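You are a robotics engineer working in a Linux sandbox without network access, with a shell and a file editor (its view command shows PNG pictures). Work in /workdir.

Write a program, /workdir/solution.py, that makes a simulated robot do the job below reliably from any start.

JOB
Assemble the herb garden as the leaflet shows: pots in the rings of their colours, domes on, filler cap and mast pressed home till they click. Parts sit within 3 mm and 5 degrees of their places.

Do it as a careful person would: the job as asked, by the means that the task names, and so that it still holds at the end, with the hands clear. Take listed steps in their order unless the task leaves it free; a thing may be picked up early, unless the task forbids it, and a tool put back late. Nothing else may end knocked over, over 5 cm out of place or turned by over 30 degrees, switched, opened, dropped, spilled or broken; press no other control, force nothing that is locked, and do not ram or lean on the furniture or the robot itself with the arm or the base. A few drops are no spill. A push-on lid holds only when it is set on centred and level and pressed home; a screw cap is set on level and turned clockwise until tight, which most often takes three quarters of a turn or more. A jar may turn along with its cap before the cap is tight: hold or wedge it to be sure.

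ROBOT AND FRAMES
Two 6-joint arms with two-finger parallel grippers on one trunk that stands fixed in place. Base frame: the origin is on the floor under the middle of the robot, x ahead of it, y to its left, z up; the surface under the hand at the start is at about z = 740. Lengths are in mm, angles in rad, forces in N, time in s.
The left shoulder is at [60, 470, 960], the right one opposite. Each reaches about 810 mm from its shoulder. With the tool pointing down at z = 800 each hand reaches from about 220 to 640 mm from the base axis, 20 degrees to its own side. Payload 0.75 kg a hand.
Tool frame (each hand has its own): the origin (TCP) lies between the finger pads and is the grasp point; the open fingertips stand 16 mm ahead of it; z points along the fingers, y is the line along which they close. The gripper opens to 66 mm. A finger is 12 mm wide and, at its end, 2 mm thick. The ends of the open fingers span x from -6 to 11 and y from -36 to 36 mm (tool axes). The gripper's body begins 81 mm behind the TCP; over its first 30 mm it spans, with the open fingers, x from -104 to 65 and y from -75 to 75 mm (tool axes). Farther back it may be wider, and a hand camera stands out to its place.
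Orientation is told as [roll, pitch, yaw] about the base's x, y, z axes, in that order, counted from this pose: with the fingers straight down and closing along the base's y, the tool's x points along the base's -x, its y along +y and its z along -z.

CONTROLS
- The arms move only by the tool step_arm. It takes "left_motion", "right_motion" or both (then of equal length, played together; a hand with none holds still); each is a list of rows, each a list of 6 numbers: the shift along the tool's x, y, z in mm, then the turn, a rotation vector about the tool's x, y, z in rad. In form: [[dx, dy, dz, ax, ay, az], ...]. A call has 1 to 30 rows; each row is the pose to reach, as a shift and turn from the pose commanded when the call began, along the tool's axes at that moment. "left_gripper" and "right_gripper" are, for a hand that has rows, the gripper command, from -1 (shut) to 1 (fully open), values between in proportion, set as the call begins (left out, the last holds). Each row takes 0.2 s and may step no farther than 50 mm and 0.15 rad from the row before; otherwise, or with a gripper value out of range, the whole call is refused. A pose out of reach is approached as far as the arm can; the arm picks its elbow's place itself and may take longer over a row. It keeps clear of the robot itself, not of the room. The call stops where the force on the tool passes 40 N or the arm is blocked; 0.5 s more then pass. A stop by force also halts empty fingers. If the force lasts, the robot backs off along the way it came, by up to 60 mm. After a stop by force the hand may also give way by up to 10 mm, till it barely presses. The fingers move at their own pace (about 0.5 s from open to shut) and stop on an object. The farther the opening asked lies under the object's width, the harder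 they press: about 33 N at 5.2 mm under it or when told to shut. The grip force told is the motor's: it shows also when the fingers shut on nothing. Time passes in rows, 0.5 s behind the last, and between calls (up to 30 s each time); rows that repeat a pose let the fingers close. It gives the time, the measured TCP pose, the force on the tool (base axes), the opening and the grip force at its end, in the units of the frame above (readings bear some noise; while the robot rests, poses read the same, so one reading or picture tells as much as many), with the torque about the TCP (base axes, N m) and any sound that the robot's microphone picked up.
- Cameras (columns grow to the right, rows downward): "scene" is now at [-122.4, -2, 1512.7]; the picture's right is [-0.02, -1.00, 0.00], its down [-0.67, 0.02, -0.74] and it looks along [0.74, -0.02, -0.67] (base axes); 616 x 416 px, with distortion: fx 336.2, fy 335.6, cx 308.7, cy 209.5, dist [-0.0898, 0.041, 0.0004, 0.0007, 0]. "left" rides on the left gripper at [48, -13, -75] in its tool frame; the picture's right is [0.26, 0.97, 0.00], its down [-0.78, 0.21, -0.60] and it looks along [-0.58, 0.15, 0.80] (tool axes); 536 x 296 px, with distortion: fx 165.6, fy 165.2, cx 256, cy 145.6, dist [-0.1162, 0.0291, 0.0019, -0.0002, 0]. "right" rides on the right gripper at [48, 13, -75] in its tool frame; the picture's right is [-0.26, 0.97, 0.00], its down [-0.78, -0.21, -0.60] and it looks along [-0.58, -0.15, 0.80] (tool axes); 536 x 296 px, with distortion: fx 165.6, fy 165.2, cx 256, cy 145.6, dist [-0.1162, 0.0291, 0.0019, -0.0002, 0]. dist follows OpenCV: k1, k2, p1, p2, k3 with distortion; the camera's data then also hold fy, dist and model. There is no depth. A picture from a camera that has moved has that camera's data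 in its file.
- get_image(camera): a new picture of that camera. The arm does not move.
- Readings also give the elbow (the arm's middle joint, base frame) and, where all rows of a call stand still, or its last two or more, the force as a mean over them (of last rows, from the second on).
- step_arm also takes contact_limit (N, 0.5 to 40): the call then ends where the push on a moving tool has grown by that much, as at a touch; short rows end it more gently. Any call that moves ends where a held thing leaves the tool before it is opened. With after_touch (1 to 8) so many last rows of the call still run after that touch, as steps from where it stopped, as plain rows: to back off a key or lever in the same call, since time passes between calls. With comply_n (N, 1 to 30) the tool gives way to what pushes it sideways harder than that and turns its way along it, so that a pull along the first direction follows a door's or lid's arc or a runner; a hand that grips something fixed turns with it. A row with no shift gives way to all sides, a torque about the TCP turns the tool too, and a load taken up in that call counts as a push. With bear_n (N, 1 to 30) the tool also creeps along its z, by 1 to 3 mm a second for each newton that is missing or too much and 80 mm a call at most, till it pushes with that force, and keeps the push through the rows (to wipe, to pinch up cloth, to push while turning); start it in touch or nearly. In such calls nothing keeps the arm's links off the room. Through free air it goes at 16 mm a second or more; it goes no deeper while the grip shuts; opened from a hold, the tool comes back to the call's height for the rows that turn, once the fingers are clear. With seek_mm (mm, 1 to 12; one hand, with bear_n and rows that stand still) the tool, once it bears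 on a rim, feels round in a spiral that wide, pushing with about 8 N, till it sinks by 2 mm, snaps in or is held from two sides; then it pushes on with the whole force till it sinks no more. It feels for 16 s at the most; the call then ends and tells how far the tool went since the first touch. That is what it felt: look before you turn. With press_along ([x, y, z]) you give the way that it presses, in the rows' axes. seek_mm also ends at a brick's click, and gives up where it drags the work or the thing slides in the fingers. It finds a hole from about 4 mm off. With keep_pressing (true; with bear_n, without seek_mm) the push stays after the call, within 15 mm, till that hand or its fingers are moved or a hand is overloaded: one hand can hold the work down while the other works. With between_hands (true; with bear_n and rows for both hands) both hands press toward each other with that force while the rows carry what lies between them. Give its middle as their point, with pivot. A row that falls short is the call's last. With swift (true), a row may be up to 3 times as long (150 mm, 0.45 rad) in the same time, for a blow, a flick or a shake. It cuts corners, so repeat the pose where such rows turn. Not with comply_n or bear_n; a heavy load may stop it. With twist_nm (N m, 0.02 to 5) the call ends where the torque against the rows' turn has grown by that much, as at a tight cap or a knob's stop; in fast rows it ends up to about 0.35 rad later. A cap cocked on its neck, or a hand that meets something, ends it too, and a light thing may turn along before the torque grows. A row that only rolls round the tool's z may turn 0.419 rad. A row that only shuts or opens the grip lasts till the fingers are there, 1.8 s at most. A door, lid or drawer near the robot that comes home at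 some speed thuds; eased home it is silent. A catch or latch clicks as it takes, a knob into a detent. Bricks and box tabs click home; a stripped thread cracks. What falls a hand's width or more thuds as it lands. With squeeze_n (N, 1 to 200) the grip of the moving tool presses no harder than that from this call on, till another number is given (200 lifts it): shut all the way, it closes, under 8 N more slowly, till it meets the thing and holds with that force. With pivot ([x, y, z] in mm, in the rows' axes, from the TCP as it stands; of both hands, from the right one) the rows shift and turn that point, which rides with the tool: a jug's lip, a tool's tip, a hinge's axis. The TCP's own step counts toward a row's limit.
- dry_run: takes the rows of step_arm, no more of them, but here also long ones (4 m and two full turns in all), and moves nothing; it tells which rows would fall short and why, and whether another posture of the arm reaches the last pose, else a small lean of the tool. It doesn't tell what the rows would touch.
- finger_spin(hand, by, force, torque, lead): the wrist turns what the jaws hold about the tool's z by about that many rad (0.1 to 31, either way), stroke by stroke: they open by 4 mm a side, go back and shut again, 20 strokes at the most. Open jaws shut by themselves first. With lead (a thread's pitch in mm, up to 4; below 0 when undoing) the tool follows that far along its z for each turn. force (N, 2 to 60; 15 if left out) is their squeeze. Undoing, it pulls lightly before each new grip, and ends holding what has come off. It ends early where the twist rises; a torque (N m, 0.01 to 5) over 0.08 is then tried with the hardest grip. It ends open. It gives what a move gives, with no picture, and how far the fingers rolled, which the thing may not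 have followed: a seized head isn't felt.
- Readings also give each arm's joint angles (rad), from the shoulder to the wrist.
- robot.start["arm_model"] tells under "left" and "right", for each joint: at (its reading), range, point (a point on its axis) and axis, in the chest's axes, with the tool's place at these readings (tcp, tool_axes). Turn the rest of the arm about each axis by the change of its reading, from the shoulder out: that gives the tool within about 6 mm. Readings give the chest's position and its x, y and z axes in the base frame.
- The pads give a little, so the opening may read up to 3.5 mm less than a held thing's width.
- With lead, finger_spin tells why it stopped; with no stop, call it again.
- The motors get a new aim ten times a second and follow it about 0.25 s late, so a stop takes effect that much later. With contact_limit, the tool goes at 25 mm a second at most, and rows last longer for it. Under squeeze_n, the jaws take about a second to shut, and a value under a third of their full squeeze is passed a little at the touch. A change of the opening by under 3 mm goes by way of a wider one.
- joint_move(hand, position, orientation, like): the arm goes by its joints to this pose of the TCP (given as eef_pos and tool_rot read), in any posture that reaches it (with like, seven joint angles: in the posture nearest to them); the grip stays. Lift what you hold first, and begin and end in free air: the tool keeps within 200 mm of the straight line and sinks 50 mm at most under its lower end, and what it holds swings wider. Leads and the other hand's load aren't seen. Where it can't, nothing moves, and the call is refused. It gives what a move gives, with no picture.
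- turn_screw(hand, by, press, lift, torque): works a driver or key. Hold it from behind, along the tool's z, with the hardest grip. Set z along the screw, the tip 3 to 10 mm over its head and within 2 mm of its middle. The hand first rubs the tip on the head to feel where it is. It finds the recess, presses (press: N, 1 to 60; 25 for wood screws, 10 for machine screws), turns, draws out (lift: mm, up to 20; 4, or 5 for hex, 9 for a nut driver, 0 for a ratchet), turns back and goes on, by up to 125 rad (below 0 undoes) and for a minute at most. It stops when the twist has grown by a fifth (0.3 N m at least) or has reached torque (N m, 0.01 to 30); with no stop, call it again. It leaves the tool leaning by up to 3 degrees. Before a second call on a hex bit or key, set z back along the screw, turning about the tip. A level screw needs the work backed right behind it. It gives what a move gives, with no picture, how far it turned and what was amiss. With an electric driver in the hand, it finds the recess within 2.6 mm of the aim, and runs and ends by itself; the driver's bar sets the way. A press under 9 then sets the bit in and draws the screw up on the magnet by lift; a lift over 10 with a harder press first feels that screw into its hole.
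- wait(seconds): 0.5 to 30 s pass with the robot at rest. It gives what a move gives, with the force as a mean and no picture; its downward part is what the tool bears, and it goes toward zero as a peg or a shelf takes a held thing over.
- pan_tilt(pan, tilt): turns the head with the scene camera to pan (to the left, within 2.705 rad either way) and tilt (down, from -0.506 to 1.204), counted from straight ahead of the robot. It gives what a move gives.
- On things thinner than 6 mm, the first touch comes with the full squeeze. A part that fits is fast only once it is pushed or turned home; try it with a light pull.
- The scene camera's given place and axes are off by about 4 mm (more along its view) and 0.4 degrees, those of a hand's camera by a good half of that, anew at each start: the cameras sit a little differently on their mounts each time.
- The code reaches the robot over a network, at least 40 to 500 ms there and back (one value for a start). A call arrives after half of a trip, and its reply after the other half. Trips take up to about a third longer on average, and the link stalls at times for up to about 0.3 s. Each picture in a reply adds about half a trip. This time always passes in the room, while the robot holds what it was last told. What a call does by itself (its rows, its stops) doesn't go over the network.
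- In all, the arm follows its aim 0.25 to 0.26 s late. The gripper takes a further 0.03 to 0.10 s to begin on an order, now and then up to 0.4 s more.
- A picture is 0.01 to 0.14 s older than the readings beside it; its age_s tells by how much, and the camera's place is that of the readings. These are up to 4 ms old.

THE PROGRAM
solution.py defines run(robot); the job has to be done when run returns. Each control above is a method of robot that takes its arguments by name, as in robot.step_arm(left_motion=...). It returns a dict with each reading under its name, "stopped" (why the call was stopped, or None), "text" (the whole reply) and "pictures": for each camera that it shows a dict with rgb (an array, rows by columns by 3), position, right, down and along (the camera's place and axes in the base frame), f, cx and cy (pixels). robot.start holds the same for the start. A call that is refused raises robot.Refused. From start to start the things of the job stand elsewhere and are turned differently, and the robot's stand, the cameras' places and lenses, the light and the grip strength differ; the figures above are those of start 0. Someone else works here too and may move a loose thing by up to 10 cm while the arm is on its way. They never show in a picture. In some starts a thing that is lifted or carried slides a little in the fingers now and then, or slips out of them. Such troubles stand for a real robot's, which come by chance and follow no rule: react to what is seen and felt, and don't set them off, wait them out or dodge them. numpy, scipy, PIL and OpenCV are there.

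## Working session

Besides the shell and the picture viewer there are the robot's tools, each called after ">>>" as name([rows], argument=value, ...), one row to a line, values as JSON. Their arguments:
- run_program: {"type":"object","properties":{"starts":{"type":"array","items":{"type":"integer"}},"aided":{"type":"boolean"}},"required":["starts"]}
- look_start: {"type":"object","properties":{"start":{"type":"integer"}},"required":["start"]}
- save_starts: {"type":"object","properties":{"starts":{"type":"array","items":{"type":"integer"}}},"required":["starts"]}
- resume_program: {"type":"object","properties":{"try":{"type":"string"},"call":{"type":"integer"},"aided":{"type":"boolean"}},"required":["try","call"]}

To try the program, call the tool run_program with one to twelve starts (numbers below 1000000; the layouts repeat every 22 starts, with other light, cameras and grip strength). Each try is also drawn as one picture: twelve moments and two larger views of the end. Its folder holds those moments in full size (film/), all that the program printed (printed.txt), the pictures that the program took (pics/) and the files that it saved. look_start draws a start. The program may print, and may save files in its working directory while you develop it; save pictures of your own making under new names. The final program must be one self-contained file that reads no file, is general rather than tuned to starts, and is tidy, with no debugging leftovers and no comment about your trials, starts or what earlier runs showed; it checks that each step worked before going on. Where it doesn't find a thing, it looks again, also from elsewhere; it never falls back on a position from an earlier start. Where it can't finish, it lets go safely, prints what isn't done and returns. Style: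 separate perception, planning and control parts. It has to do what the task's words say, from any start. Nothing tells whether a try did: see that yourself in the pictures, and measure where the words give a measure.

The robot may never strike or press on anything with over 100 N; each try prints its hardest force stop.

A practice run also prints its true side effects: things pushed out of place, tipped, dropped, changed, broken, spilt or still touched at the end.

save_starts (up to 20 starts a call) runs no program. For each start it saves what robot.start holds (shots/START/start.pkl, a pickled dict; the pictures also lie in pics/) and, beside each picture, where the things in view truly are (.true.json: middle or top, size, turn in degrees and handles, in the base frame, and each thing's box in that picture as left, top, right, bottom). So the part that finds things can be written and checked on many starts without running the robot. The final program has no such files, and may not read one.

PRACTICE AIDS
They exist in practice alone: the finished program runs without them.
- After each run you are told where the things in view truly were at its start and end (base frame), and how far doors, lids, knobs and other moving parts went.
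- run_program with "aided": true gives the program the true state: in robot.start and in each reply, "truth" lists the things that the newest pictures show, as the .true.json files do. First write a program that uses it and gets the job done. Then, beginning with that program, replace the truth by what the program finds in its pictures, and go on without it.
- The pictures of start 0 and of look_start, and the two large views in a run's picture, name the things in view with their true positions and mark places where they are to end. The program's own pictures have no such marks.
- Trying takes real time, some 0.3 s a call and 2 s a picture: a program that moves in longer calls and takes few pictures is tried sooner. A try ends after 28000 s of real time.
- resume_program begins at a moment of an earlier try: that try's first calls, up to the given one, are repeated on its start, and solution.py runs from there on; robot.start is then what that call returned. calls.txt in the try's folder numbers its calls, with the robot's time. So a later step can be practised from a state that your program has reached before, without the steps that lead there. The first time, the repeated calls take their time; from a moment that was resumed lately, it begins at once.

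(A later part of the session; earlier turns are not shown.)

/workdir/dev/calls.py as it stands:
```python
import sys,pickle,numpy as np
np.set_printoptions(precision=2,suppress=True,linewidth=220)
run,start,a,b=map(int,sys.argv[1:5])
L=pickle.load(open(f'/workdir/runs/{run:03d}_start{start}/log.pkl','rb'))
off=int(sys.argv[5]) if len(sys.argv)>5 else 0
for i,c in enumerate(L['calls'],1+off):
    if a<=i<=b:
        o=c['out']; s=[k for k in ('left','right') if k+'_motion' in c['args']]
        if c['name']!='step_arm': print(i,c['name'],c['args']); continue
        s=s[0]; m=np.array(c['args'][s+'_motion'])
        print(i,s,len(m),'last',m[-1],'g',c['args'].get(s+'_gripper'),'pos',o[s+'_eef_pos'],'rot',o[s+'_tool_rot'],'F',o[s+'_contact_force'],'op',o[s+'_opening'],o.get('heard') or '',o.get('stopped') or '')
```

>>> run_program(starts=[370,369,377,378,379,380,381,382,383,384,385,386], aided=true)

```text
start 370: the program ran to its end; ended at 802 s after 558 calls; force stops 0; side effects: none; picture: runs/037_start370/film.png
truly, at the start (base frame, mm): herb trough middle [544.0, -37.0, 776.0], turned -86.0 degrees; float gauge middle [513.0, -242.0, 781.0], turned -88.0 degrees; pot deck middle [484.0, 295.0, 755.0], turned -107.0 degrees; basil pot middle [369.0, -289.0, 777.0], turned -84.0 degrees; seedling dome middle [446.0, -460.0, 761.0], turned -56.0 degrees; thyme pot middle [600.0, -227.0, 777.0], turned -94.0 degrees; seedling dome middle [644.0, -350.0, 761.0], turned -77.0 degrees; sage pot middle [451.0, -325.0, 777.0], turned -84.0 degrees; seedling dome middle [526.0, -428.0, 761.0], turned -90.0 degrees; grow lamp middle [686.0, 322.0, 755.0], turned -98.0 degrees; filler cap middle [524.0, -297.0, 748.0], turned -87.0 degrees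; lamp mast middle [693.0, -228.0, 863.0], turned -89.0 degrees
truly, at the end (base frame, mm): herb trough middle [382.0, -19.0, 776.0], turned -102.0 degrees; float gauge middle [371.0, -123.0, 791.0], turned -100.0 degrees; pot deck middle [364.0, -14.0, 817.0], turned -102.0 degrees; basil pot middle [397.0, 73.0, 799.0], turned 3.0 degrees; seedling dome middle [369.0, -57.0, 834.0], turned -8.0 degrees; thyme pot middle [384.0, 8.0, 799.0], turned -61.0 degrees; seedling dome middle [383.0, 8.0, 834.0], turned -30.0 degrees; sage pot middle [369.0, -57.0, 799.0], turned -50.0 degrees; seedling dome middle [397.0, 72.0, 834.0], turned 2.0 degrees; grow lamp middle [411.0, -25.0, 976.0], turned -102.0 degrees; filler cap middle [315.0, -110.0, 817.0], turned -42.0 degrees; lamp mast middle [449.0, -33.0, 877.0], turned -12.0 degrees
mast, attempt 1: the mast's holder is not where it was
The herb garden is assembled.

start 369: the program ran to its end; ended at 997 s after 442 calls; force stops 0; side effects: none; picture: runs/037_start369/film.png
truly, at the start (base frame, mm): herb trough middle [506.0, 4.0, 776.0], turned -90.0 degrees; float gauge middle [362.0, -212.0, 781.0], turned -89.0 degrees; pot deck middle [467.0, 296.0, 755.0], turned -93.0 degrees; basil pot middle [380.0, -336.0, 777.0], turned -99.0 degrees; seedling dome middle [474.0, -432.0, 761.0], turned -85.0 degrees; thyme pot middle [540.0, -218.0, 777.0], turned -86.0 degrees; seedling dome middle [642.0, -322.0, 761.0], turned -100.0 degrees; sage pot middle [482.0, -321.0, 777.0], turned -103.0 degrees; seedling dome middle [558.0, -443.0, 761.0], turned -101.0 degrees; grow lamp middle [671.0, 281.0, 755.0], turned -100.0 degrees; filler cap middle [432.0, -247.0, 748.0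], turned -120.0 degrees; lamp mast middle [625.0, -200.0, 863.0], turned -97.0 degrees; mast holder middle [625.0, -200.0, 760.0], turned -97.0 degrees
truly, at the end (base frame, mm): herb trough middle [378.0, -9.0, 776.0], turned -101.0 degrees; float gauge middle [369.0, -114.0, 791.0], turned -99.0 degrees; pot deck middle [360.0, -5.0, 817.0], turned -101.0 degrees; basil pot middle [391.0, 82.0, 799.0], turned 12.0 degrees; seedling dome middle [378.0, 17.0, 834.0], turned -35.0 degrees; thyme pot middle [379.0, 17.0, 799.0], turned -52.0 degrees; seedling dome middle [365.0, -47.0, 834.0], turned -66.0 degrees; sage pot middle [366.0, -48.0, 799.0], turned -68.0 degrees; seedling dome middle [391.0, 82.0, 834.0], turned -37.0 degrees; grow lamp middle [803.0, 263.0, 755.0], turned -100.0 degrees; filler cap middle [313.0, -102.0, 817.0], turned -101.0 degrees; lamp mast middle [446.0, -23.0, 877.0], turned -12.0 degrees
green dome, attempt 1: the green dome is not where it was
lamp, attempt 1: stopped in row 9 (left hand): the held thing left the tool; the commanded pose is now the measured one
lamp, attempt 2: no way to hold the lamp
lamp, attempt 3: no way to hold the lamp
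lamp, attempt 4: no way to hold the lamp
lamp, attempt 5: no way to hold the lamp
lamp, attempt 6: no way to hold the lamp
Not done: lamp, pressing lamp

start 377: the program ran to its end; ended at 729 s after 490 calls; force stops 0; side effects: none; picture: runs/037_start377/film.png
truly, at the start (base frame, mm): herb trough middle [566.0, -15.0, 776.0], turned -78.0 degrees; float gauge middle [366.0, -146.0, 781.0], turned -120.0 degrees; pot deck middle [396.0, 311.0, 755.0], turned -101.0 degrees; basil pot middle [358.0, -292.0, 777.0], turned -51.0 degrees; seedling dome middle [462.0, -457.0, 761.0], turned -56.0 degrees; thyme pot middle [540.0, -260.0, 777.0], turned -75.0 degrees; seedling dome middle [677.0, -347.0, 761.0], turned -92.0 degrees; sage pot middle [451.0, -299.0, 777.0], turned -87.0 degrees; seedling dome middle [621.0, -469.0, 761.0], turned -109.0 degrees; grow lamp middle [629.0, 341.0, 755.0], turned -100.0 degrees; filler cap middle [598.0, -364.0, 748.0], turned -92.0 degrees; lamp mast middle [647.0, -253.0, 863.0], turned -104.0 degrees; mast holder middle [647.0, -253.0, 760.0], turned -104.0 degrees
truly, at the end (base frame, mm): herb trough middle [381.0, -1.0, 776.0], turned -89.0 degrees; float gauge middle [395.0, -104.0, 791.0], turned 166.0 degrees; pot deck middle [363.0, 0.0, 817.0], turned -89.0 degrees; basil pot middle [377.0, 93.0, 799.0], turned 36.0 degrees; seedling dome middle [376.0, 92.0, 834.0], turned -25.0 degrees; thyme pot middle [377.0, 26.0, 799.0], turned -44.0 degrees; seedling dome middle [376.0, 26.0, 834.0], turned -62.0 degrees; sage pot middle [377.0, -40.0, 799.0], turned -55.0 degrees; seedling dome middle [377.0, -41.0, 834.0], turned -48.0 degrees; grow lamp middle [411.0, -1.0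, 976.0], turned -89.0 degrees; filler cap middle [336.0, -105.0, 817.0], turned -46.0 degrees; lamp mast middle [451.0, 0.0, 877.0], turned 1.0 degrees
The herb garden is assembled.

start 378: the program ran to its end; ended at 952 s after 566 calls; force stops 0; side effects: none; picture: runs/037_start378/film.png
truly, at the start (base frame, mm): herb trough middle [579.0, -43.0, 776.0], turned -94.0 degrees; float gauge middle [502.0, -223.0, 781.0], turned -84.0 degrees; pot deck middle [454.0, 285.0, 755.0], turned -65.0 degrees; basil pot middle [361.0, -415.0, 777.0], turned -59.0 degrees; seedling dome middle [454.0, -475.0, 761.0], turned -100.0 degrees; thyme pot middle [560.0, -296.0, 777.0], turned -91.0 degrees; seedling dome middle [647.0, -357.0, 761.0], turned -73.0 degrees; sage pot middle [389.0, -240.0, 777.0], turned -109.0 degrees; seedling dome middle [531.0, -421.0, 761.0], turned -90.0 degrees; grow lamp middle [665.0, 276.0, 755.0], turned -104.0 degrees; filler cap middle [572.0, -358.0, 748.0], turned -92.0 degrees; lamp mast middle [639.0, -245.0, 863.0], turned -91.0 degrees; mast holder middle [639.0, -245.0, 760.0], turned -91.0 degrees
truly, at the end (base frame, mm): herb trough middle [374.0, -26.0, 776.0], turned -108.0 degrees; float gauge middle [353.0, -129.0, 791.0], turned -101.0 degrees; pot deck middle [356.0, -21.0, 817.0], turned -108.0 degrees; basil pot middle [398.0, 62.0, 799.0], turned 57.0 degrees; seedling dome middle [377.0, -1.0, 834.0], turned -43.0 degrees; thyme pot middle [377.0, -1.0, 799.0], turned -36.0 degrees; seedling dome middle [356.0, -65.0, 834.0], turned -32.0 degrees; sage pot middle [357.0, -64.0, 799.0], turned -97.0 degrees; seedling dome middle [396.0, 62.0, 834.0], turned -4.0 degrees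; grow lamp middle [402.0, -36.0, 976.0], turned -108.0 degrees; filler cap middle [298.0, -112.0, 817.0], turned -110.0 degrees; lamp mast middle [440.0, -48.0, 877.0], turned -18.0 degrees
drawing the trough near, attempt 1: the trough is not where it was
deck, attempt 1: the deck is not where it was
The herb garden is assembled.

start 379: the program ran to its end; ended at 715 s after 529 calls; force stops 0; side effects: none; picture: runs/037_start379/film.png
truly, at the start (base frame, mm): herb trough middle [530.0, -39.0, 776.0], turned -80.0 degrees; float gauge middle [360.0, -109.0, 781.0], turned -99.0 degrees; pot deck middle [492.0, 305.0, 755.0], turned -99.0 degrees; basil pot middle [348.0, -302.0, 777.0], turned -55.0 degrees; seedling dome middle [474.0, -476.0, 761.0], turned -77.0 degrees; thyme pot middle [544.0, -243.0, 777.0], turned -75.0 degrees; seedling dome middle [611.0, -352.0, 761.0], turned -78.0 degrees; sage pot middle [339.0, -210.0, 777.0], turned -106.0 degrees; seedling dome middle [640.0, -457.0, 761.0], turned -75.0 degrees; grow lamp middle [711.0, 262.0, 755.0], turned -111.0 degrees; filler cap middle [454.0, -379.0, 748.0], turned -55.0 degrees; lamp mast middle [648.0, -251.0, 863.0], turned -95.0 degrees
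truly, at the end (base frame, mm): herb trough middle [370.0, 1.0, 776.0], turned -90.0 degrees; float gauge middle [382.0, -104.0, 791.0], turned -112.0 degrees; pot deck middle [351.0, 0.0, 817.0], turned -90.0 degrees; basil pot middle [364.0, 91.0, 799.0], turned -101.0 degrees; seedling dome middle [363.0, 91.0, 834.0], turned -76.0 degrees; thyme pot middle [364.0, 26.0, 799.0], turned -42.0 degrees; seedling dome middle [364.0, 26.0, 834.0], turned -33.0 degrees; sage pot middle [365.0, -40.0, 799.0], turned -92.0 degrees; seedling dome middle [364.0, -40.0, 834.0], turned -15.0 degrees; grow lamp middle [400.0, 1.0, 976.0], turned -90.0 degrees; filler cap middle [324.0, -104.0, 817.0], turned -10.0 degrees; lamp mast middle [439.0, 1.0, 877.0], turned 0.0 degrees
The herb garden is assembled.

start 380: the program ran to its end; ended at 789 s after 556 calls; force stops 0; side effects: none; picture: runs/037_start380/film.png
truly, at the start (base frame, mm): herb trough middle [506.0, -43.0, 776.0], turned -97.0 degrees; float gauge middle [521.0, -230.0, 781.0], turned -79.0 degrees; pot deck middle [405.0, 277.0, 755.0], turned -57.0 degrees; basil pot middle [401.0, -430.0, 777.0], turned -68.0 degrees; seedling dome middle [510.0, -444.0, 761.0], turned -105.0 degrees; thyme pot middle [591.0, -267.0, 777.0], turned -84.0 degrees; seedling dome middle [614.0, -348.0, 761.0], turned -104.0 degrees; sage pot middle [483.0, -300.0, 777.0], turned -86.0 degrees; seedling dome middle [697.0, -449.0, 761.0], turned -68.0 degrees; grow lamp middle [612.0, 315.0, 755.0], turned -96.0 degrees; filler cap middle [535.0, -365.0, 748.0], turned -86.0 degrees; lamp mast middle [686.0, -256.0, 863.0], turned -83.0 degrees
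truly, at the end (base frame, mm): herb trough middle [379.0, -20.0, 776.0], turned -101.0 degrees; float gauge middle [370.0, -124.0, 791.0], turned -60.0 degrees; pot deck middle [362.0, -16.0, 817.0], turned -101.0 degrees; basil pot middle [393.0, 71.0, 799.0], turned 23.0 degrees; seedling dome middle [379.0, 6.0, 834.0], turned -41.0 degrees; thyme pot middle [380.0, 6.0, 799.0], turned -45.0 degrees; seedling dome middle [393.0, 71.0, 834.0], turned -56.0 degrees; sage pot middle [368.0, -58.0, 799.0], turned 2.0 degrees; seedling dome middle [367.0, -58.0, 834.0], turned -19.0 degrees; grow lamp middle [408.0, -26.0, 976.0], turned -101.0 degrees; filler cap middle [314.0, -113.0, 817.0], turned -67.0 degrees; lamp mast middle [447.0, -34.0, 877.0], turned -11.0 degrees
purple pot, attempt 1: stopped in row 6 (right hand): the held thing left the tool; the commanded pose is now the measured one
The herb garden is assembled.

start 381: the program ran to its end; ended at 804 s after 507 calls; force stops 0; side effects: none; picture: runs/037_start381/film.png
truly, at the start (base frame, mm): herb trough middle [550.0, -40.0, 776.0], turned -79.0 degrees; float gauge middle [355.0, -167.0, 781.0], turned -88.0 degrees; pot deck middle [394.0, 297.0, 755.0], turned -73.0 degrees; basil pot middle [417.0, -421.0, 777.0], turned -118.0 degrees; seedling dome middle [538.0, -464.0, 761.0], turned -97.0 degrees; thyme pot middle [559.0, -252.0, 777.0], turned -78.0 degrees; seedling dome middle [631.0, -346.0, 761.0], turned -100.0 degrees; sage pot middle [390.0, -276.0, 777.0], turned -94.0 degrees; seedling dome middle [710.0, -454.0, 761.0], turned -86.0 degrees; grow lamp middle [652.0, 341.0, 755.0], turned -108.0 degrees; filler cap middle [473.0, -303.0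, 748.0], turned -126.0 degrees; lamp mast middle [650.0, -254.0, 863.0], turned -95.0 degrees; mast holder middle [650.0, -254.0, 760.0], turned -95.0 degrees
truly, at the end (base frame, mm): herb trough middle [375.0, -3.0, 776.0], turned -90.0 degrees; float gauge middle [386.0, -107.0, 791.0], turned -104.0 degrees; pot deck middle [358.0, -2.0, 817.0], turned -90.0 degrees; basil pot middle [372.0, 89.0, 799.0], turned 0.0 degrees; seedling dome middle [372.0, 89.0, 834.0], turned -8.0 degrees; thyme pot middle [371.0, 23.0, 799.0], turned -49.0 degrees; seedling dome middle [372.0, 23.0, 834.0], turned -55.0 degrees; sage pot middle [372.0, -42.0, 799.0], turned -64.0 degrees; seedling dome middle [372.0, -43.0, 834.0], turned -55.0 degrees; grow lamp middle [405.0, -3.0, 976.0], turned -90.0 degrees; filler cap middle [329.0, -106.0, 817.0], turned -81.0 degrees; lamp mast middle [445.0, -3.0, 877.0], turned 0.0 degrees
The herb garden is assembled.

start 382: the program ran to its end; ended at 788 s after 552 calls; force stops 0; side effects: none; picture: runs/037_start382/film.png
truly, at the start (base frame, mm): herb trough middle [558.0, -15.0, 776.0], turned -90.0 degrees; float gauge middle [339.0, -120.0, 781.0], turned -52.0 degrees; pot deck middle [447.0, 306.0, 755.0], turned -110.0 degrees; basil pot middle [377.0, -350.0, 777.0], turned -108.0 degrees; seedling dome middle [487.0, -435.0, 761.0], turned -83.0 degrees; thyme pot middle [543.0, -229.0, 777.0], turned -118.0 degrees; seedling dome middle [647.0, -339.0, 761.0], turned -103.0 degrees; sage pot middle [332.0, -198.0, 777.0], turned -93.0 degrees; seedling dome middle [635.0, -424.0, 761.0], turned -70.0 degrees; grow lamp middle [681.0, 274.0, 755.0], turned -60.0 degrees; filler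 cap middle [427.0, -250.0, 748.0], turned -66.0 degrees; lamp mast middle [642.0, -244.0, 863.0], turned -92.0 degrees; mast holder middle [642.0, -244.0, 760.0], turned -92.0 degrees
truly, at the end (base frame, mm): herb trough middle [380.0, -16.0, 776.0], turned -102.0 degrees; float gauge middle [368.0, -120.0, 791.0], turned -93.0 degrees; pot deck middle [362.0, -12.0, 817.0], turned -102.0 degrees; basil pot middle [396.0, 74.0, 799.0], turned -135.0 degrees; seedling dome middle [395.0, 73.0, 834.0], turned 21.0 degrees; thyme pot middle [381.0, 9.0, 799.0], turned -97.0 degrees; seedling dome middle [381.0, 9.0, 834.0], turned -56.0 degrees; sage pot middle [367.0, -55.0, 799.0], turned -108.0 degrees; seedling dome middle [367.0, -56.0, 834.0], turned -23.0 degrees; grow lamp middle [409.0, -22.0, 976.0], turned -102.0 degrees; filler cap middle [313.0, -108.0, 817.0], turned -36.0 degrees; lamp mast middle [447.0, -30.0, 877.0], turned -12.0 degrees
deck, attempt 1: stopped in row 9 (left hand): the held thing left the tool; the commanded pose is now the measured one
The herb garden is assembled.

start 383: the program ran to its end; ended at 843 s after 522 calls; force stops 0; side effects: none; picture: runs/037_start383/film.png
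truly, at the start (base frame, mm): herb trough middle [579.0, -30.0, 776.0], turned -101.0 degrees; float gauge middle [467.0, -257.0, 781.0], turned -93.0 degrees; pot deck middle [425.0, 319.0, 755.0], turned -71.0 degrees; basil pot middle [457.0, -423.0, 777.0], turned -68.0 degrees; seedling dome middle [552.0, -457.0, 761.0], turned -123.0 degrees; thyme pot middle [579.0, -234.0, 777.0], turned -82.0 degrees; seedling dome middle [668.0, -351.0, 761.0], turned -62.0 degrees; sage pot middle [390.0, -330.0, 777.0], turned -60.0 degrees; seedling dome middle [654.0, -423.0, 761.0], turned -86.0 degrees; grow lamp middle [645.0, 270.0, 755.0], turned -91.0 degrees; filler cap middle [500.0, -346.0, 748.0], turned -86.0 degrees; lamp mast middle [666.0, -263.0, 863.0], turned -83.0 degrees; mast holder middle [666.0, -263.0, 760.0], turned -83.0 degrees
truly, at the end (base frame, mm): herb trough middle [385.0, -18.0, 776.0], turned -108.0 degrees; float gauge middle [364.0, -120.0, 791.0], turned -94.0 degrees; pot deck middle [367.0, -13.0, 817.0], turned -107.0 degrees; basil pot middle [409.0, 71.0, 799.0], turned -76.0 degrees; seedling dome middle [388.0, 7.0, 834.0], turned -65.0 degrees; thyme pot middle [388.0, 7.0, 799.0], turned -53.0 degrees; seedling dome middle [367.0, -55.0, 834.0], turned -48.0 degrees; sage pot middle [368.0, -55.0, 799.0], turned -27.0 degrees; seedling dome middle [408.0, 71.0, 834.0], turned -16.0 degrees; grow lamp middle [413.0, -27.0, 976.0], turned -107.0 degrees; filler cap middle [309.0, -103.0, 817.0], turned -50.0 degrees; lamp mast middle [451.0, -39.0, 877.0], turned -17.0 degrees
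The herb garden is assembled.

start 384: the program ran to its end; ended at 794 s after 476 calls; force stops 0; side effects: none; picture: runs/037_start384/film.png
truly, at the start (base frame, mm): herb trough middle [590.0, -9.0, 776.0], turned -100.0 degrees; float gauge middle [354.0, -183.0, 781.0], turned -127.0 degrees; pot deck middle [477.0, 318.0, 755.0], turned -89.0 degrees; basil pot middle [406.0, -414.0, 777.0], turned -70.0 degrees; seedling dome middle [547.0, -450.0, 761.0], turned -116.0 degrees; thyme pot middle [552.0, -273.0, 777.0], turned -72.0 degrees; seedling dome middle [635.0, -325.0, 761.0], turned -98.0 degrees; sage pot middle [462.0, -327.0, 777.0], turned -96.0 degrees; seedling dome middle [730.0, -373.0, 761.0], turned -95.0 degrees; grow lamp middle [645.0, 340.0, 755.0], turned -88.0 degrees; filler cap middle [527.0, -360.0, 748.0], turned -91.0 degrees; lamp mast middle [663.0, -224.0, 863.0], turned -110.0 degrees; mast holder middle [663.0, -224.0, 760.0], turned -110.0 degrees
truly, at the end (base frame, mm): herb trough middle [376.0, -14.0, 776.0], turned -108.0 degrees; float gauge middle [356.0, -116.0, 791.0], turned -140.0 degrees; pot deck middle [360.0, -8.0, 817.0], turned -108.0 degrees; basil pot middle [401.0, 75.0, 799.0], turned -85.0 degrees; seedling dome middle [380.0, 12.0, 834.0], turned -58.0 degrees; thyme pot middle [381.0, 12.0, 799.0], turned -40.0 degrees; seedling dome middle [360.0, -50.0, 834.0], turned -56.0 degrees; sage pot middle [362.0, -50.0, 799.0], turned -54.0 degrees; seedling dome middle [400.0, 75.0, 834.0], turned -53.0 degrees; grow lamp middle [405.0, -23.0, 976.0], turned -108.0 degrees; filler cap middle [302.0, -98.0, 817.0], turned -34.0 degrees; lamp mast middle [443.0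, -35.0, 877.0], turned -18.0 degrees
The herb garden is assembled.

start 385: the program ran to its end; ended at 734 s after 439 calls; force stops 0; side effects: none; picture: runs/037_start385/film.png
truly, at the start (base frame, mm): herb trough middle [586.0, -11.0, 776.0], turned -76.0 degrees; float gauge middle [382.0, -119.0, 781.0], turned -85.0 degrees; pot deck middle [429.0, 320.0, 755.0], turned -101.0 degrees; basil pot middle [373.0, -304.0, 777.0], turned -114.0 degrees; seedling dome middle [445.0, -407.0, 761.0], turned -79.0 degrees; thyme pot middle [552.0, -246.0, 777.0], turned -93.0 degrees; seedling dome middle [724.0, -363.0, 761.0], turned -69.0 degrees; sage pot middle [460.0, -334.0, 777.0], turned -89.0 degrees; seedling dome middle [649.0, -469.0, 761.0], turned -64.0 degrees; grow lamp middle [646.0, 287.0, 755.0], turned -84.0 degrees; filler cap middle [569.0, -392.0, 748.0], turned -110.0 degrees; lamp mast middle [651.0, -236.0, 863.0], turned -101.0 degrees
truly, at the end (base frame, mm): herb trough middle [377.0, 1.0, 776.0], turned -90.0 degrees; float gauge middle [390.0, -103.0, 791.0], turned -86.0 degrees; pot deck middle [358.0, 0.0, 817.0], turned -90.0 degrees; basil pot middle [371.0, 92.0, 799.0], turned -10.0 degrees; seedling dome middle [372.0, -41.0, 834.0], turned -35.0 degrees; thyme pot middle [372.0, 25.0, 799.0], turned -78.0 degrees; seedling dome middle [370.0, 91.0, 834.0], turned 23.0 degrees; sage pot middle [372.0, -40.0, 799.0], turned -45.0 degrees; seedling dome middle [371.0, 25.0, 834.0], turned -4.0 degrees; grow lamp middle [407.0, 1.0, 976.0], turned -90.0 degrees; filler cap middle [330.0, -104.0, 817.0], turned -64.0 degrees; lamp mast middle [447.0, 1.0, 877.0], turned 0.0 degrees
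green dome, attempt 1: the green dome is not where it was
The herb garden is assembled.

start 386: the program ran to its end; ended at 865 s after 513 calls; force stops 0; side effects: none; picture: runs/037_start386/film.png
truly, at the start (base frame, mm): herb trough middle [533.0, -23.0, 776.0], turned -113.0 degrees; float gauge middle [428.0, -240.0, 781.0], turned -97.0 degrees; pot deck middle [440.0, 310.0, 755.0], turned -88.0 degrees; basil pot middle [445.0, -442.0, 777.0], turned -125.0 degrees; seedling dome middle [548.0, -478.0, 761.0], turned -78.0 degrees; thyme pot middle [531.0, -237.0, 777.0], turned -100.0 degrees; seedling dome middle [619.0, -353.0, 761.0], turned -91.0 degrees; sage pot middle [358.0, -243.0, 777.0], turned -75.0 degrees; seedling dome middle [619.0, -448.0, 761.0], turned -95.0 degrees; grow lamp middle [636.0, 299.0, 755.0], turned -82.0 degrees; filler cap middle [448.0, -321.0, 748.0], turned -117.0 degrees; lamp mast middle [626.0, -264.0, 863.0], turned -80.0 degrees; mast holder middle [626.0, -264.0, 760.0], turned -80.0 degrees
truly, at the end (base frame, mm): herb trough middle [379.0, -29.0, 776.0], turned -113.0 degrees; float gauge middle [349.0, -129.0, 791.0], turned -60.0 degrees; pot deck middle [362.0, -21.0, 817.0], turned -113.0 degrees; basil pot middle [410.0, 58.0, 799.0], turned 3.0 degrees; seedling dome middle [408.0, 58.0, 834.0], turned 4.0 degrees; thyme pot middle [384.0, -2.0, 799.0], turned -83.0 degrees; seedling dome middle [383.0, -2.0, 834.0], turned -83.0 degrees; sage pot middle [359.0, -62.0, 799.0], turned -73.0 degrees; seedling dome middle [359.0, -63.0, 834.0], turned -43.0 degrees; grow lamp middle [407.0, -40.0, 976.0], turned -113.0 degrees; filler cap middle [296.0, -106.0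, 817.0], turned -94.0 degrees; lamp mast middle [443.0, -56.0, 877.0], turned -23.0 degrees; mast holder middle [626.0, -264.0, 760.0], turned -80.0 degrees
green pot, attempt 1: the green pot is not where it was
The herb garden is assembled.
```

```bash
cd /workdir; awk '/== lamp:/{f=1} f' runs/037_start369/log.txt | cut -c1-200 | head -24; n=$(grep -o "^\[[0-9]* step_arm\].*left the tool" runs/037_start369/log.txt | grep -o "^\[[0-9]*" | tr -d '['); cd dev; python calls.py 37 369 $((n-6)) $((n+5)) | cut -c1-220; cd ..; for s in 380 382; do grep -B4 -A12 "step_arm.*left the tool" runs/037_start$s/log.txt | cut -c1-180; done; grep -B3 -A6 "holder is not" runs/037_start370/log.txt | cut -c1-200
```

```text
== lamp: call 395, t=815
v178 close_in lamp [-0.1 -0.36 0.39 0.16 -0.1 -0.3 ] lean 40 lamp 0.88/158 | lamp 0.94/176 | lamp 0.80/139
v179 holds lamp opening 23.4 tilt 0.7 slip [ 0.4 0.3 -0.18] 0.4 lamp 0.91/119
[406 step_arm] ['heard: thud', 'stopped in row 9 (left hand): the held thing left the tool; the commanded pose is now the measured one']
lamp, attempt 1: stopped in row 9 (left hand): the held thing left the tool; the commanded pose is now the measured one
SETBACK
While backing off: the lamp has slipped out of the hand
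== lamp1: call 411, t=849
v180 search ['trough', 'holder', 'lamp'] missing []
v181 search ['lamp'] missing []
inspected lamp [812.45 250.75 755. ] (851 244 740) tilt 0 TRUE [([803.0, 263.0, 755.0], 0)]
lamp, attempt 2: no way to hold the lamp
SETBACK
== lamp2: call 417, t=879
v182 search ['trough', 'holder', 'lamp'] missing []
v183 search ['lamp'] missing []
inspected lamp [812.44 250.81 755. ] (850 244 740) tilt 0 TRUE [([803.0, 263.0, 755.0], 0)]
lamp, attempt 3: no way to hold the lamp
SETBACK
== lamp3: call 423, t=908
v184 search ['trough', 'holder', 'lamp'] missing []
v185 search ['lamp'] missing []
inspected lamp [812.56 250.91 755. ] (851 244 740) tilt 0 TRUE [([803.0, 263.0, 755.0], 0)]
lamp, attempt 4: no way to hold the lamp
400 get_image {'camera': 'left'}
401 left 3 last [ 7.43 -2.3  20.85  0.    0.    0.  ] g None pos [676.9, 262.6, 758.6] rot [0.146, -0.672, -0.352] F [-4.2, 2.8, 1.8] op 47.2  
402 get_image {'camera': 'left'}
403 left 3 last [ 0.  0.  0.  0. -0. -0.] g -1.0 pos [678.1, 263.7, 758.8] rot [0.143, -0.675, -0.344] F [-4.3, 1.9, 1.1] op 23.4  
404 left 6 last [-41.03   9.75 -47.09  -0.01  -0.02  -0.01] g None pos [677.4, 266.6, 796.3] rot [0.145, -0.667, -0.339] F [5.4, -3.1, -3.8] op 23.4  
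405 get_image {'camera': 'left'}
406 left 29 last [ -40.23 -313.7  -337.99   -0.02   -0.07   -0.06] g None pos [680.6, 271.6, 959.6] rot [0.163, -0.677, -0.314] F [0.6, -0.4, 0.8] op 0.0 thud stopped in row 9 (left hand): the held thing left the tool; t
407 wait {'seconds': 0.5}
408 wait {'seconds': 0.5}
409 left 3 last [ 0.  0.  0.  0.  0. -0.] g -0.6363636363636364 pos [680.3, 271.2, 953.9] rot [0.163, -0.675, -0.318] F [1.7, -1.9, 1.4] op 12.1  
410 left 5 last [-28.94   7.52 -60.86   0.    -0.05  -0.01] g None pos [665.7, 274.7, 995.5] rot [0.166, -0.686, -0.314] F [4.4, -1.4, -1.1] op 12.1  
411 left 17 last [ 276.04  141.52 -239.08   -0.06    0.77   -0.15] g 1.0 pos [336.9, 485.3, 1027.1] rot [0.117, 0.028, -0.037] F [2.7, -0.3, 0.3] op 66.0  
v87 off [0.08 0.46 1.37] rot [-0.25 -0.06 0.15] F [1.2, 2.0, -2.1] trough 0.94/150 | deck 1.00/117 | yellow pot 0.81/91 TRUE [0.26 0.58 0.5 ] tilt 1
v88 seated [-0.42 0.41 0.31 -0.33 -0.19 0. ] trough 0.93/205 | deck 0.98/144 | yellow pot 0.84/108
== purple pot: call 205, t=315
v94 close_in purple pot [ 0.62 0.25 -0.42 -0.01 -0.18 -0.21] lean 10 purple pot 0.87/159 | purple pot 0.90/171 | purple pot 0.86/151 | purple pot 0.88/154 | purple pot 0.86/156
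[218 step_arm] ['stopped in row 6 (right hand): the held thing left the tool; the commanded pose is now the measured one']
purple pot, attempt 1: stopped in row 6 (right hand): the held thing left the tool; the commanded pose is now the measured one
SETBACK
While backing off: the purple pot has slipped out of the hand
== purple pot1: call 223, t=338
v95 search ['trough', 'holder', 'purple pot'] missing []
v96 search ['purple pot'] missing []
inspected purple pot [ 478.55 -394.98 765.61] (481 -358 759) tilt 80 TRUE [([483.0, -391.0, 766.0], 80)]
v101 close_in purple pot [ 0.62 0.93 0.17 0.17 -0.09 -0.03] lean 55 purple pot 0.71/141 | purple pot 0.68/122 | purple pot 0.75/131 | purple pot 0.75/136 | purple pot 0.78/138
v102 holds purple pot opening 53.9 tilt 80.8 slip [-0.22 -0.28 0.48] 0.1 purple pot 0.69/107 | purple pot 0.69/107 | purple pot 0.69/108 | purple pot 0.69/106
v103 off [-2.87 7.83 68.11] rot [-0.23 -0.98 -0.23] F [0.3, -0.1, 1.5] trough 0.93/130 | deck 0.96/138 | purple pot 0.66/103 | purple pot 0.67/105 TRUE [-1.39 4.94 68.5 ] tilt 1
v104 off [-0.57 3.9 57.58] rot [-0.29 -1.01 -0.24] F [1.4, 1.1, 0.8] trough 0.94/140 | deck 0.96/137 | purple pot 0.70/110 | purple pot 0.70/110 TRUE [ 1.34 1.39 57.5 ] tilt 1
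v105 off [-0.56 2.87 50.58] rot [ 0.23 -1.06 0.02] F [-0.1, 1.7, 1.2] trough 0.96/143 | deck 0.96/133 | purple pot 0.71/115 | purple pot 0.71/115 TRUE [ 1.53 0.41 50.5 ] tilt 1
v31 close_in trough [-0.52 -1.36 -0.41 0.1 0.01 -0.14] lean 16 trough 0.90/182 | trough 0.97/175 | trough 0.82/138
== deck: call 80, t=139
v36 close_in deck [ 0.1 -0.88 -0.03 -0.03 0.1 -0.07] lean 5 deck 0.97/313 | deck 0.97/269 | deck 0.95/243
v37 holds deck opening 11.5 tilt 0.4 slip [ 0.32 -0.13 -0.2 ] 0.3 deck 0.92/163
[91 step_arm] ['stopped in row 9 (left hand): the held thing left the tool; the commanded pose is now the measured one']
deck, attempt 1: stopped in row 9 (left hand): the held thing left the tool; the commanded pose is now the measured one
SETBACK
While backing off: the deck has slipped out of the hand
== deck1: call 96, t=166
v38 search ['trough', 'holder', 'deck'] missing []
v39 search ['deck'] missing []
inspected deck [439.84 336.06 755.35] (440 336 740) tilt 0 TRUE [([447.0, 334.0, 755.0], 0)]
v43 close_in deck [ 0.74 -1.68 0.12 -0.19 -0.04 -0.18] lean 5 deck 0.97/323 | deck 0.96/270 | deck 0.91/227 | deck 0.95/244
v44 holds deck opening 11.6 tilt 0.6 slip [-0.51 -0.07 0.34] 0.3 deck 0.96/177
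v45 holds deck opening 11.6 tilt 3.2 slip [-0.03 0.02 1.18] 2.3 deck 0.93/170
v46 off [ 0.68 -1.9 52.37] rot [ 1.27 -0.05 -0.68] F [1.6, -4.4, -1.7] trough 0.94/249 | deck 0.74/228 | deck 0.74/228 TRUE [ 1.43 -2.66 50. ] tilt 1
v47 off [ 0.93 -2.23 52.06] rot [ 0.89 -0.11 -0.63] F [2.1, -3.0, -1.8] trough 0.95/110 | deck 0.79/338 | deck 0.79/339 TRUE [ 1.43 -2.66 51. ] tilt 1
v186 off [0.38 0.04 1.26] rot [-0.11 0.05 -0. ] F [2.2, 4.1, -1.1] trough 0.91/183 | deck 0.94/56 | green dome 0.93/68 TRUE [-1.33 0.53 0.8 ] tilt 1
v187 seated [-0.12 0.18 0.84 0.51 0.17 0. ] trough 0.95/227 | deck 0.94/88 | green dome 0.86/67
== mast: call 417, t=583
mast, attempt 1: the mast's holder is not where it was
SETBACK holder 0.35/26
== mast1: call 425, t=599
v190 search ['trough', 'holder', 'mast'] missing []
v194 close_in mast [-0.67 -1.21 0.44 -0.1 -0.38 -0.06] lean 45 holder 0.96/78 | mast 0.94/96 | mast 0.95/105 | mast 0.89/112
v195 holds mast opening 15.2 tilt 0.3 slip [-1.08 -0.76 0.08] 1.0 mast 0.84/92
v196 holds mast opening 15.2 tilt 0.3 slip [ 0.52 0.21 -0.38] 0.3 mast 0.73/73 | mast 0.74/74 | mast 0.74/74 | mast 0.43/35 | mast 0.26/32
```

View /workdir/runs/037_start369/film.png

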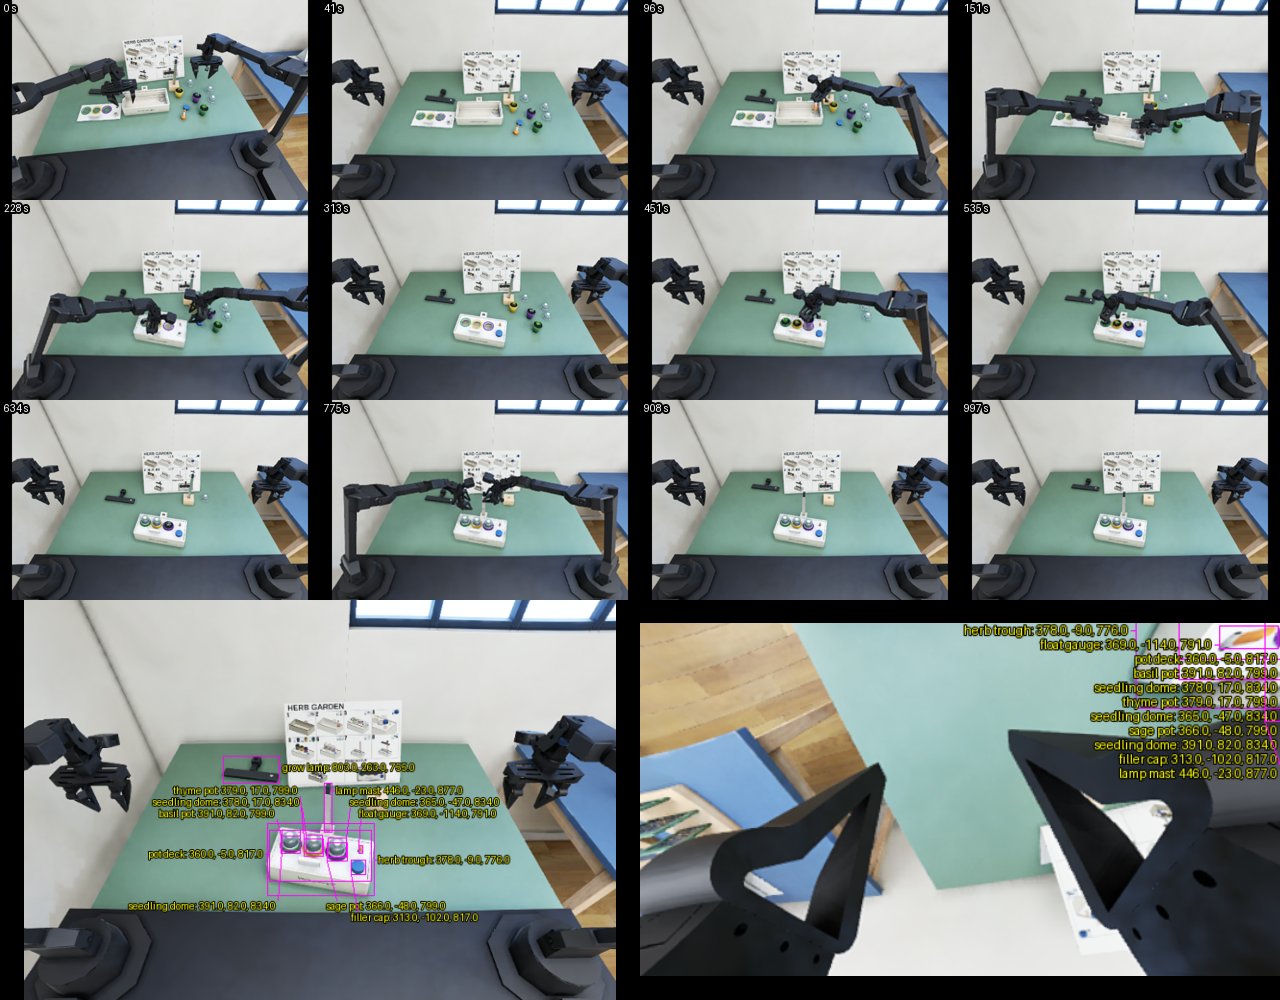

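```bash
cd /workdir; cat src/e_survey.py; sed -n 136,218p src/c_parts.py
```

```text
# Colours as log(red / green), log(blue / green) and log brightness, counted from the shaded table's; and their spreads.
COLOURS = {
    "table": ((0.0, 0.0, 0.0), (0.07, 0.07, 0.35)),
    "sunlit": ((0.08, 0.02, 0.45), (0.06, 0.07, 0.25)),
    "pale": ((0.24, 0.09, 0.45), (0.06, 0.09, 0.25)),
    "wood": ((0.36, -0.1, 0.3), (0.06, 0.09, 0.25)),
    "black": ((0.17, 0.15, -0.95), (0.12, 0.12, 0.4)),
    "green": ((-0.43, -0.42, -0.7), (0.16, 0.2, 0.4)),
    "yellow": ((0.39, -0.97, -0.2), (0.12, 0.25, 0.4)),
    "purple": ((0.54, 0.71, -0.6), (0.18, 0.22, 0.4)),
    "blue": ((-0.35, 0.62, -0.15), (0.2, 0.2, 0.4)),
    "orange": ((0.56, -0.38, 0.1), (0.12, 0.14, 0.3)),
}


class Overview:
    """Searches the whole table in one view, by the colours of the things' marks and then by their edges."""

    CELL = 3
    BORDER = 90
    XS = np.arange(200, 910, 2 * CELL)
    YS = np.arange(-620, 621, 2 * CELL)

    def __init__(self, view):
        self.view = view
        log = np.log(view.rgb + 12)
        pixels = view.project(lattice(self.XS[15:-20:3], self.YS[25:-25:3], (TABLE_Z,)))
        samples = view.sample(log, pixels[view.is_open(pixels)][None])[0]
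        greenness = samples[:, 1] - samples[:, 0]
        log -= np.median(samples[greenness >= np.median(greenness)], axis=0)
        features = np.dstack([log[..., 0] - log[..., 1], log[..., 2] - log[..., 1], log.mean(2)])
        likeness = {name: np.exp(-0.5 * (((features - middle) / spread) ** 2).sum(2))
                    for name, (middle, spread) in COLOURS.items()}
        self.maps = {name: value / (sum(likeness.values()) + 0.02) for name, value in likeness.items()}
        self.maps["table"] += self.maps["sunlit"]
        width = int(30 * view.focal[0] / (1.4 * (view.eye[2] - TABLE_Z))) | 1
        self.maps["glint"] = (cv2.morphologyEx(log[..., 0], cv2.MORPH_TOPHAT, np.ones((width, width))) / 0.3).clip(0, 1)
        self.unknown = view.blocked.astype(np.uint8)
        self.plans = {}

    def cover(self, shape, T):
        """Take a thing's pixels out of the search."""
        self.view.screens.append((shape, T))
        for solid in shape.solids:
            corners = np.rint(self.view.project(apply(T, solid.points))).astype(np.int32)
            cv2.fillConvexPoly(self.unknown, cv2.convexHull(corners), 1)
        self.plans.clear()

    def plan(self, colour, z):
        """How well the picture shows the colour over each cell of the level plane at height z."""
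        if (colour, z) not in self.plans:
            xs, ys = (axis[0] + self.CELL * np.arange(-self.BORDER, 2 * len(axis) + self.BORDER)
                      for axis in (self.XS, self.YS))
            pixels = self.view.project(np.dstack([*np.meshgrid(xs, ys, indexing="ij"), np.full((len(xs), len(ys)), z)]))
            known = np.where(self.unknown, 0.15, self.maps[colour]).astype(np.float32)
            self.plans[colour, z] = np.where(self.view.is_open(pixels), self.view.sample(known, pixels), 0.15)
        return self.plans[colour, z]

    def scores(self, shape, rest):
        """How well the marks fit, up to 1, when the shape rests like that at each place on the table."""
        total = 0.0
        for colour, weight, points in shape.marks:
            for x, y, z in apply(rest, points):
                i, j = self.BORDER + round(x / self.CELL), self.BORDER + round(y / self.CELL)
                plan = self.plan(colour, 2 * round(z / 2))
                total = total + weight / len(points) * plan[i:i + 2 * len(self.XS):2, j:j + 2 * len(self.YS):2]
        return total / sum(max(weight, 0) for _, weight, _ in shape.marks)

    def find(self, shape, tilt, yaws, least):
        """The likeliest fit of the shape resting at that tilt whose edges have at least that support, or None."""
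        rest = shape.resting(tilt)
        rests = [upright(0, 0, 0, yaw * DEG) @ rest for yaw in yaws]
        scores = np.array([self.scores(shape, rest) for rest in rests])
        best, most = None, 0.0
        for _ in range(24 if tilt else 12):
            k, i, j = np.unravel_index(scores.argmax(), scores.shape)
            if scores[k, i, j] < max(0.4, most - 0.95):
                break
            guess = shifted(rests[k], (self.XS[i], self.YS[j], 0))
            fit = locate([self.view], shape, Fit(guess, slack_of(6, 0.1, 0.1, 5)))
            if fit.support > least and fit.count > 15 and scores[k, i, j] + fit.support > most:
                best, most = fit, scores[k, i, j] + fit.support
                best.T = slid(guess, fit.T)
            scores[np.abs(np.subtract(yaws, yaws[k])) < 13, max(i - 4, 0):i + 5, max(j - 4, 0):j + 5] = -1
        return best

    def find_thing(self, name, may_have_fallen):
        """The pose of the thing, or None. Of the ways to rest that fit well, the one that explains most counts."""
        yaws, least = SEARCHES[name]
        fits = [self.find(SHAPES[name], 0, yaws, least)]
        if may_have_fallen:
            step = 15 if len(yaws) == 1 else 6
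            fits += [self.find(SHAPES[name], tilt, yaws if tilt == 180 else range(0, 360, step), 0.6)
                     for tilt in PARTS[name].tilts if tilt]
        fits = [fit for fit in fits if fit]
        good = [fit for fit in fits if all(fit.support > other.support - 0.07 for other in fits)]
        return max(good, key=lambda fit: fit.count).T if good else None


# The things that stand on the table, the plainest first: their possible yaws, and the support that they need.
SEARCHES = {
    "trough": (range(-150, -29, 5), 0.42),
    "deck": (range(0, 360, 6), 0.6),
    **{colour + " pot": ((0,), 0.55) for colour in RING_XY},
    "float": ((0,), 0.6),
    "cap": ((0,), 0.65),
    "holder": (range(0, 90, 15), 0.6),
    "lamp": (range(0, 360, 6), 0.6),
    "leaflet": (range(-130, -49, 5), 0.3),
    "mast": (range(0, 90, 15), 0.7),
    **{colour + " dome": ((0,), 0.72) for colour in RING_XY},
}


def seems_moved(layout, view, screens, name):
    """Whether the view should show the thing at its noted place and does not."""
    T, view.screens = layout.where[name], layout.things(name) + screens
    fit = refine([view], SHAPES[name], T, Fit(T, slack_of(4, 0.1, 0.1, 2)), (3, 2, 1.5))
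    shift = twist_between(T, fit.T)
    in_sight = len(Outline(view, SHAPES[name], T)) > 30
    return in_sight and (fit.support < 0.42 or norm(shift[:3]) + 100 * norm(shift[3:]) > 14)


def mast_in_holder(layout, view):
    """The pose of the mast if the view shows it standing in its holder, or None."""
    if "holder" not in layout.where:
        return None
    fit = locate([view], MAST, Fit(lifted(layout.where["holder"], 8), slack_of(3, 0.1, 0.7, 1)))
    return levelled(fit.T, TABLE_Z + 8) if fit.support > 0.65 else None


def search(layout, view, screens, names):
    """Look for the named things all over the table; gives those that the view does not show."""
    view.screens = []
    overview, missing = Overview(view), []
    for shape, T in screens + layout.things(*names, *(layout.fitted if "trough" in names else [])):
        overview.cover(shape, T)
    for name in (name for name in SEARCHES if name in names):
        T = mast_in_holder(layout, view) if name == "mast" else None
        if T is None and (name != "mast" or name in layout.handled):
            T = overview.find_thing(name, name in layout.handled)
        if T is None:
            missing.append(name)
            continue
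        layout.put(name, T)
        for thing in [name] + (layout.fitted if name == "trough" else []):
            overview.cover(SHAPES[thing], layout.where[thing])
    return missing


def mast_shape():
    shape = Shape(3.0)
    shape.block((-7.9, 7.9), (-7.9, 7.9), (0, TENON_Z), "any", weight=0.7, ridged=True)
    shape.creases = [crease for crease in shape.creases if crease[0][:, 2].any()]  # the foot looks like the socket
    shape.block((-6.05, 6.05), (-6.05, 6.05), (TENON_Z - 2, 230), "dark", rounding=1.3, weight=2)
    shape.rectangle((-6.05, 6.05), (-6.05, 6.05), TENON_Z + 0.1, "dark", weight=3)
    along = np.linspace(10, 220, 8)
    shape.mark("table", -1, lattice((0,), (0,), along))
    shape.mark("table", 1, lattice((-22, 22), (0,), along))
    shape.mark("black", 0.3, (0, 0, 215))
    return shape


def holder_shape():
    shape = Shape(4.0)
    shape.block((-35, 35), (-35, 35), (0, 40), "pale")
    shape.mark("wood", 1, hoop(28, 6))
    shape.mark("table", -1, lattice((-29, 0, 29), (-29, 29), (4, 38)))
    shape.mark("table", 1, hoop(66, 20))
    shape.mark("wood", -1, hoop(66, 20))
    return shape


def leaflet_shape():
    shape = Shape(8.0)
    foot, top = np.array([210.0, 0, 0]), np.array([210.0, 168, 250])
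    shape.line(foot * (-1, 1, 1), foot, -Y, "pale")
    for mirror in ((1, 1, 1), (-1, 1, 1)):
        shape.line(foot * mirror, top * mirror, X * mirror, "bright")
    shape.solids += [Solid([corner * (side, 1, 1) for corner in (foot, top, top * (1, 1, 0)) for side in (1, -1)])]
    along = np.linspace(-198, 198, 9)
    shape.mark("pale", 2, lattice(along, (7,), (10,)), lattice(along, (40,), (60,)), lattice(along, (120,), (180,)))
    shape.mark("table", 1, lattice(along, (-18,), (0,)), lattice((-232, 232), (0, 30, 60, 90), (0,)))
    return shape


def lamp_shape():
    """The lamp's origin lies at the mouth of the hole in its collar."""
    shape = Shape(3.0)
    shape.block((-110.5, 110.5), (-94.7, -54.2), (0, 16.2), "dark", rounding=4.7)
    shape.block((-16, 16), (-16, 16), (0, 30), "dark", weight=2)
    shape.block((-11.8, 11.8), (-58.5, -13.5), (0, 18), "dark", rounding=1)
    shape.rectangle((-6.8, 6.8), (-6.8, 6.8), 30, "dark", weight=2)
    shape.circle(5.8, 16.6, "bright", centre=(87, -74.5))
    shape.rectangle((-101, 101), (-87, -62), -0.3, "bright")
    along = np.linspace(-102, 102, 8)
    shape.mark("black", 2, lattice(along, (-86, -64), (10,)))
    shape.mark("black", 1, lattice((-7, 7), (-34, -9, 9), (16,)))
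    shape.mark("black", -2, lattice(along, (-115,), (8,)), lattice((-90, -50, 50, 90), (-24, 11), (8,)),
               lattice((-128, 128), (-74,), (8,)))
    return shape


def block_shape(*solids):
    shape = Shape(1.0)
    shape.solids += solids
    return shape


def hand_shape(opening):
    fingers = [Solid((piece.points + Y * opening / 2) * (1, side, 1)) for piece in FINGER for side in (1, -1)]
    return block_shape(box((-40, 40), (-75, 75), (-111, -81)), box((-104, 65), (-35, 35), (-220, -81)), *fingers)


STAND = block_shape(box((-400, 165), (-400, 400), (0, 915)))
TROUGH = trough_shape()
DECK = deck_shape()
POTS = {colour: pot_shape(colour) for colour in RING_XY}
CAP = cap_shape()
FLOAT = float_shape()
DOME = dome_shape()
MAST = mast_shape()
HOLDER = holder_shape()
LEAFLET = leaflet_shape()
LAMP = lamp_shape()

PINCH = np.array([3.0, 0, 9.0])
FINGERTIP = np.array([8.0, 0, 15.6])


def grips_at(point, leans, heading=0.0):
```

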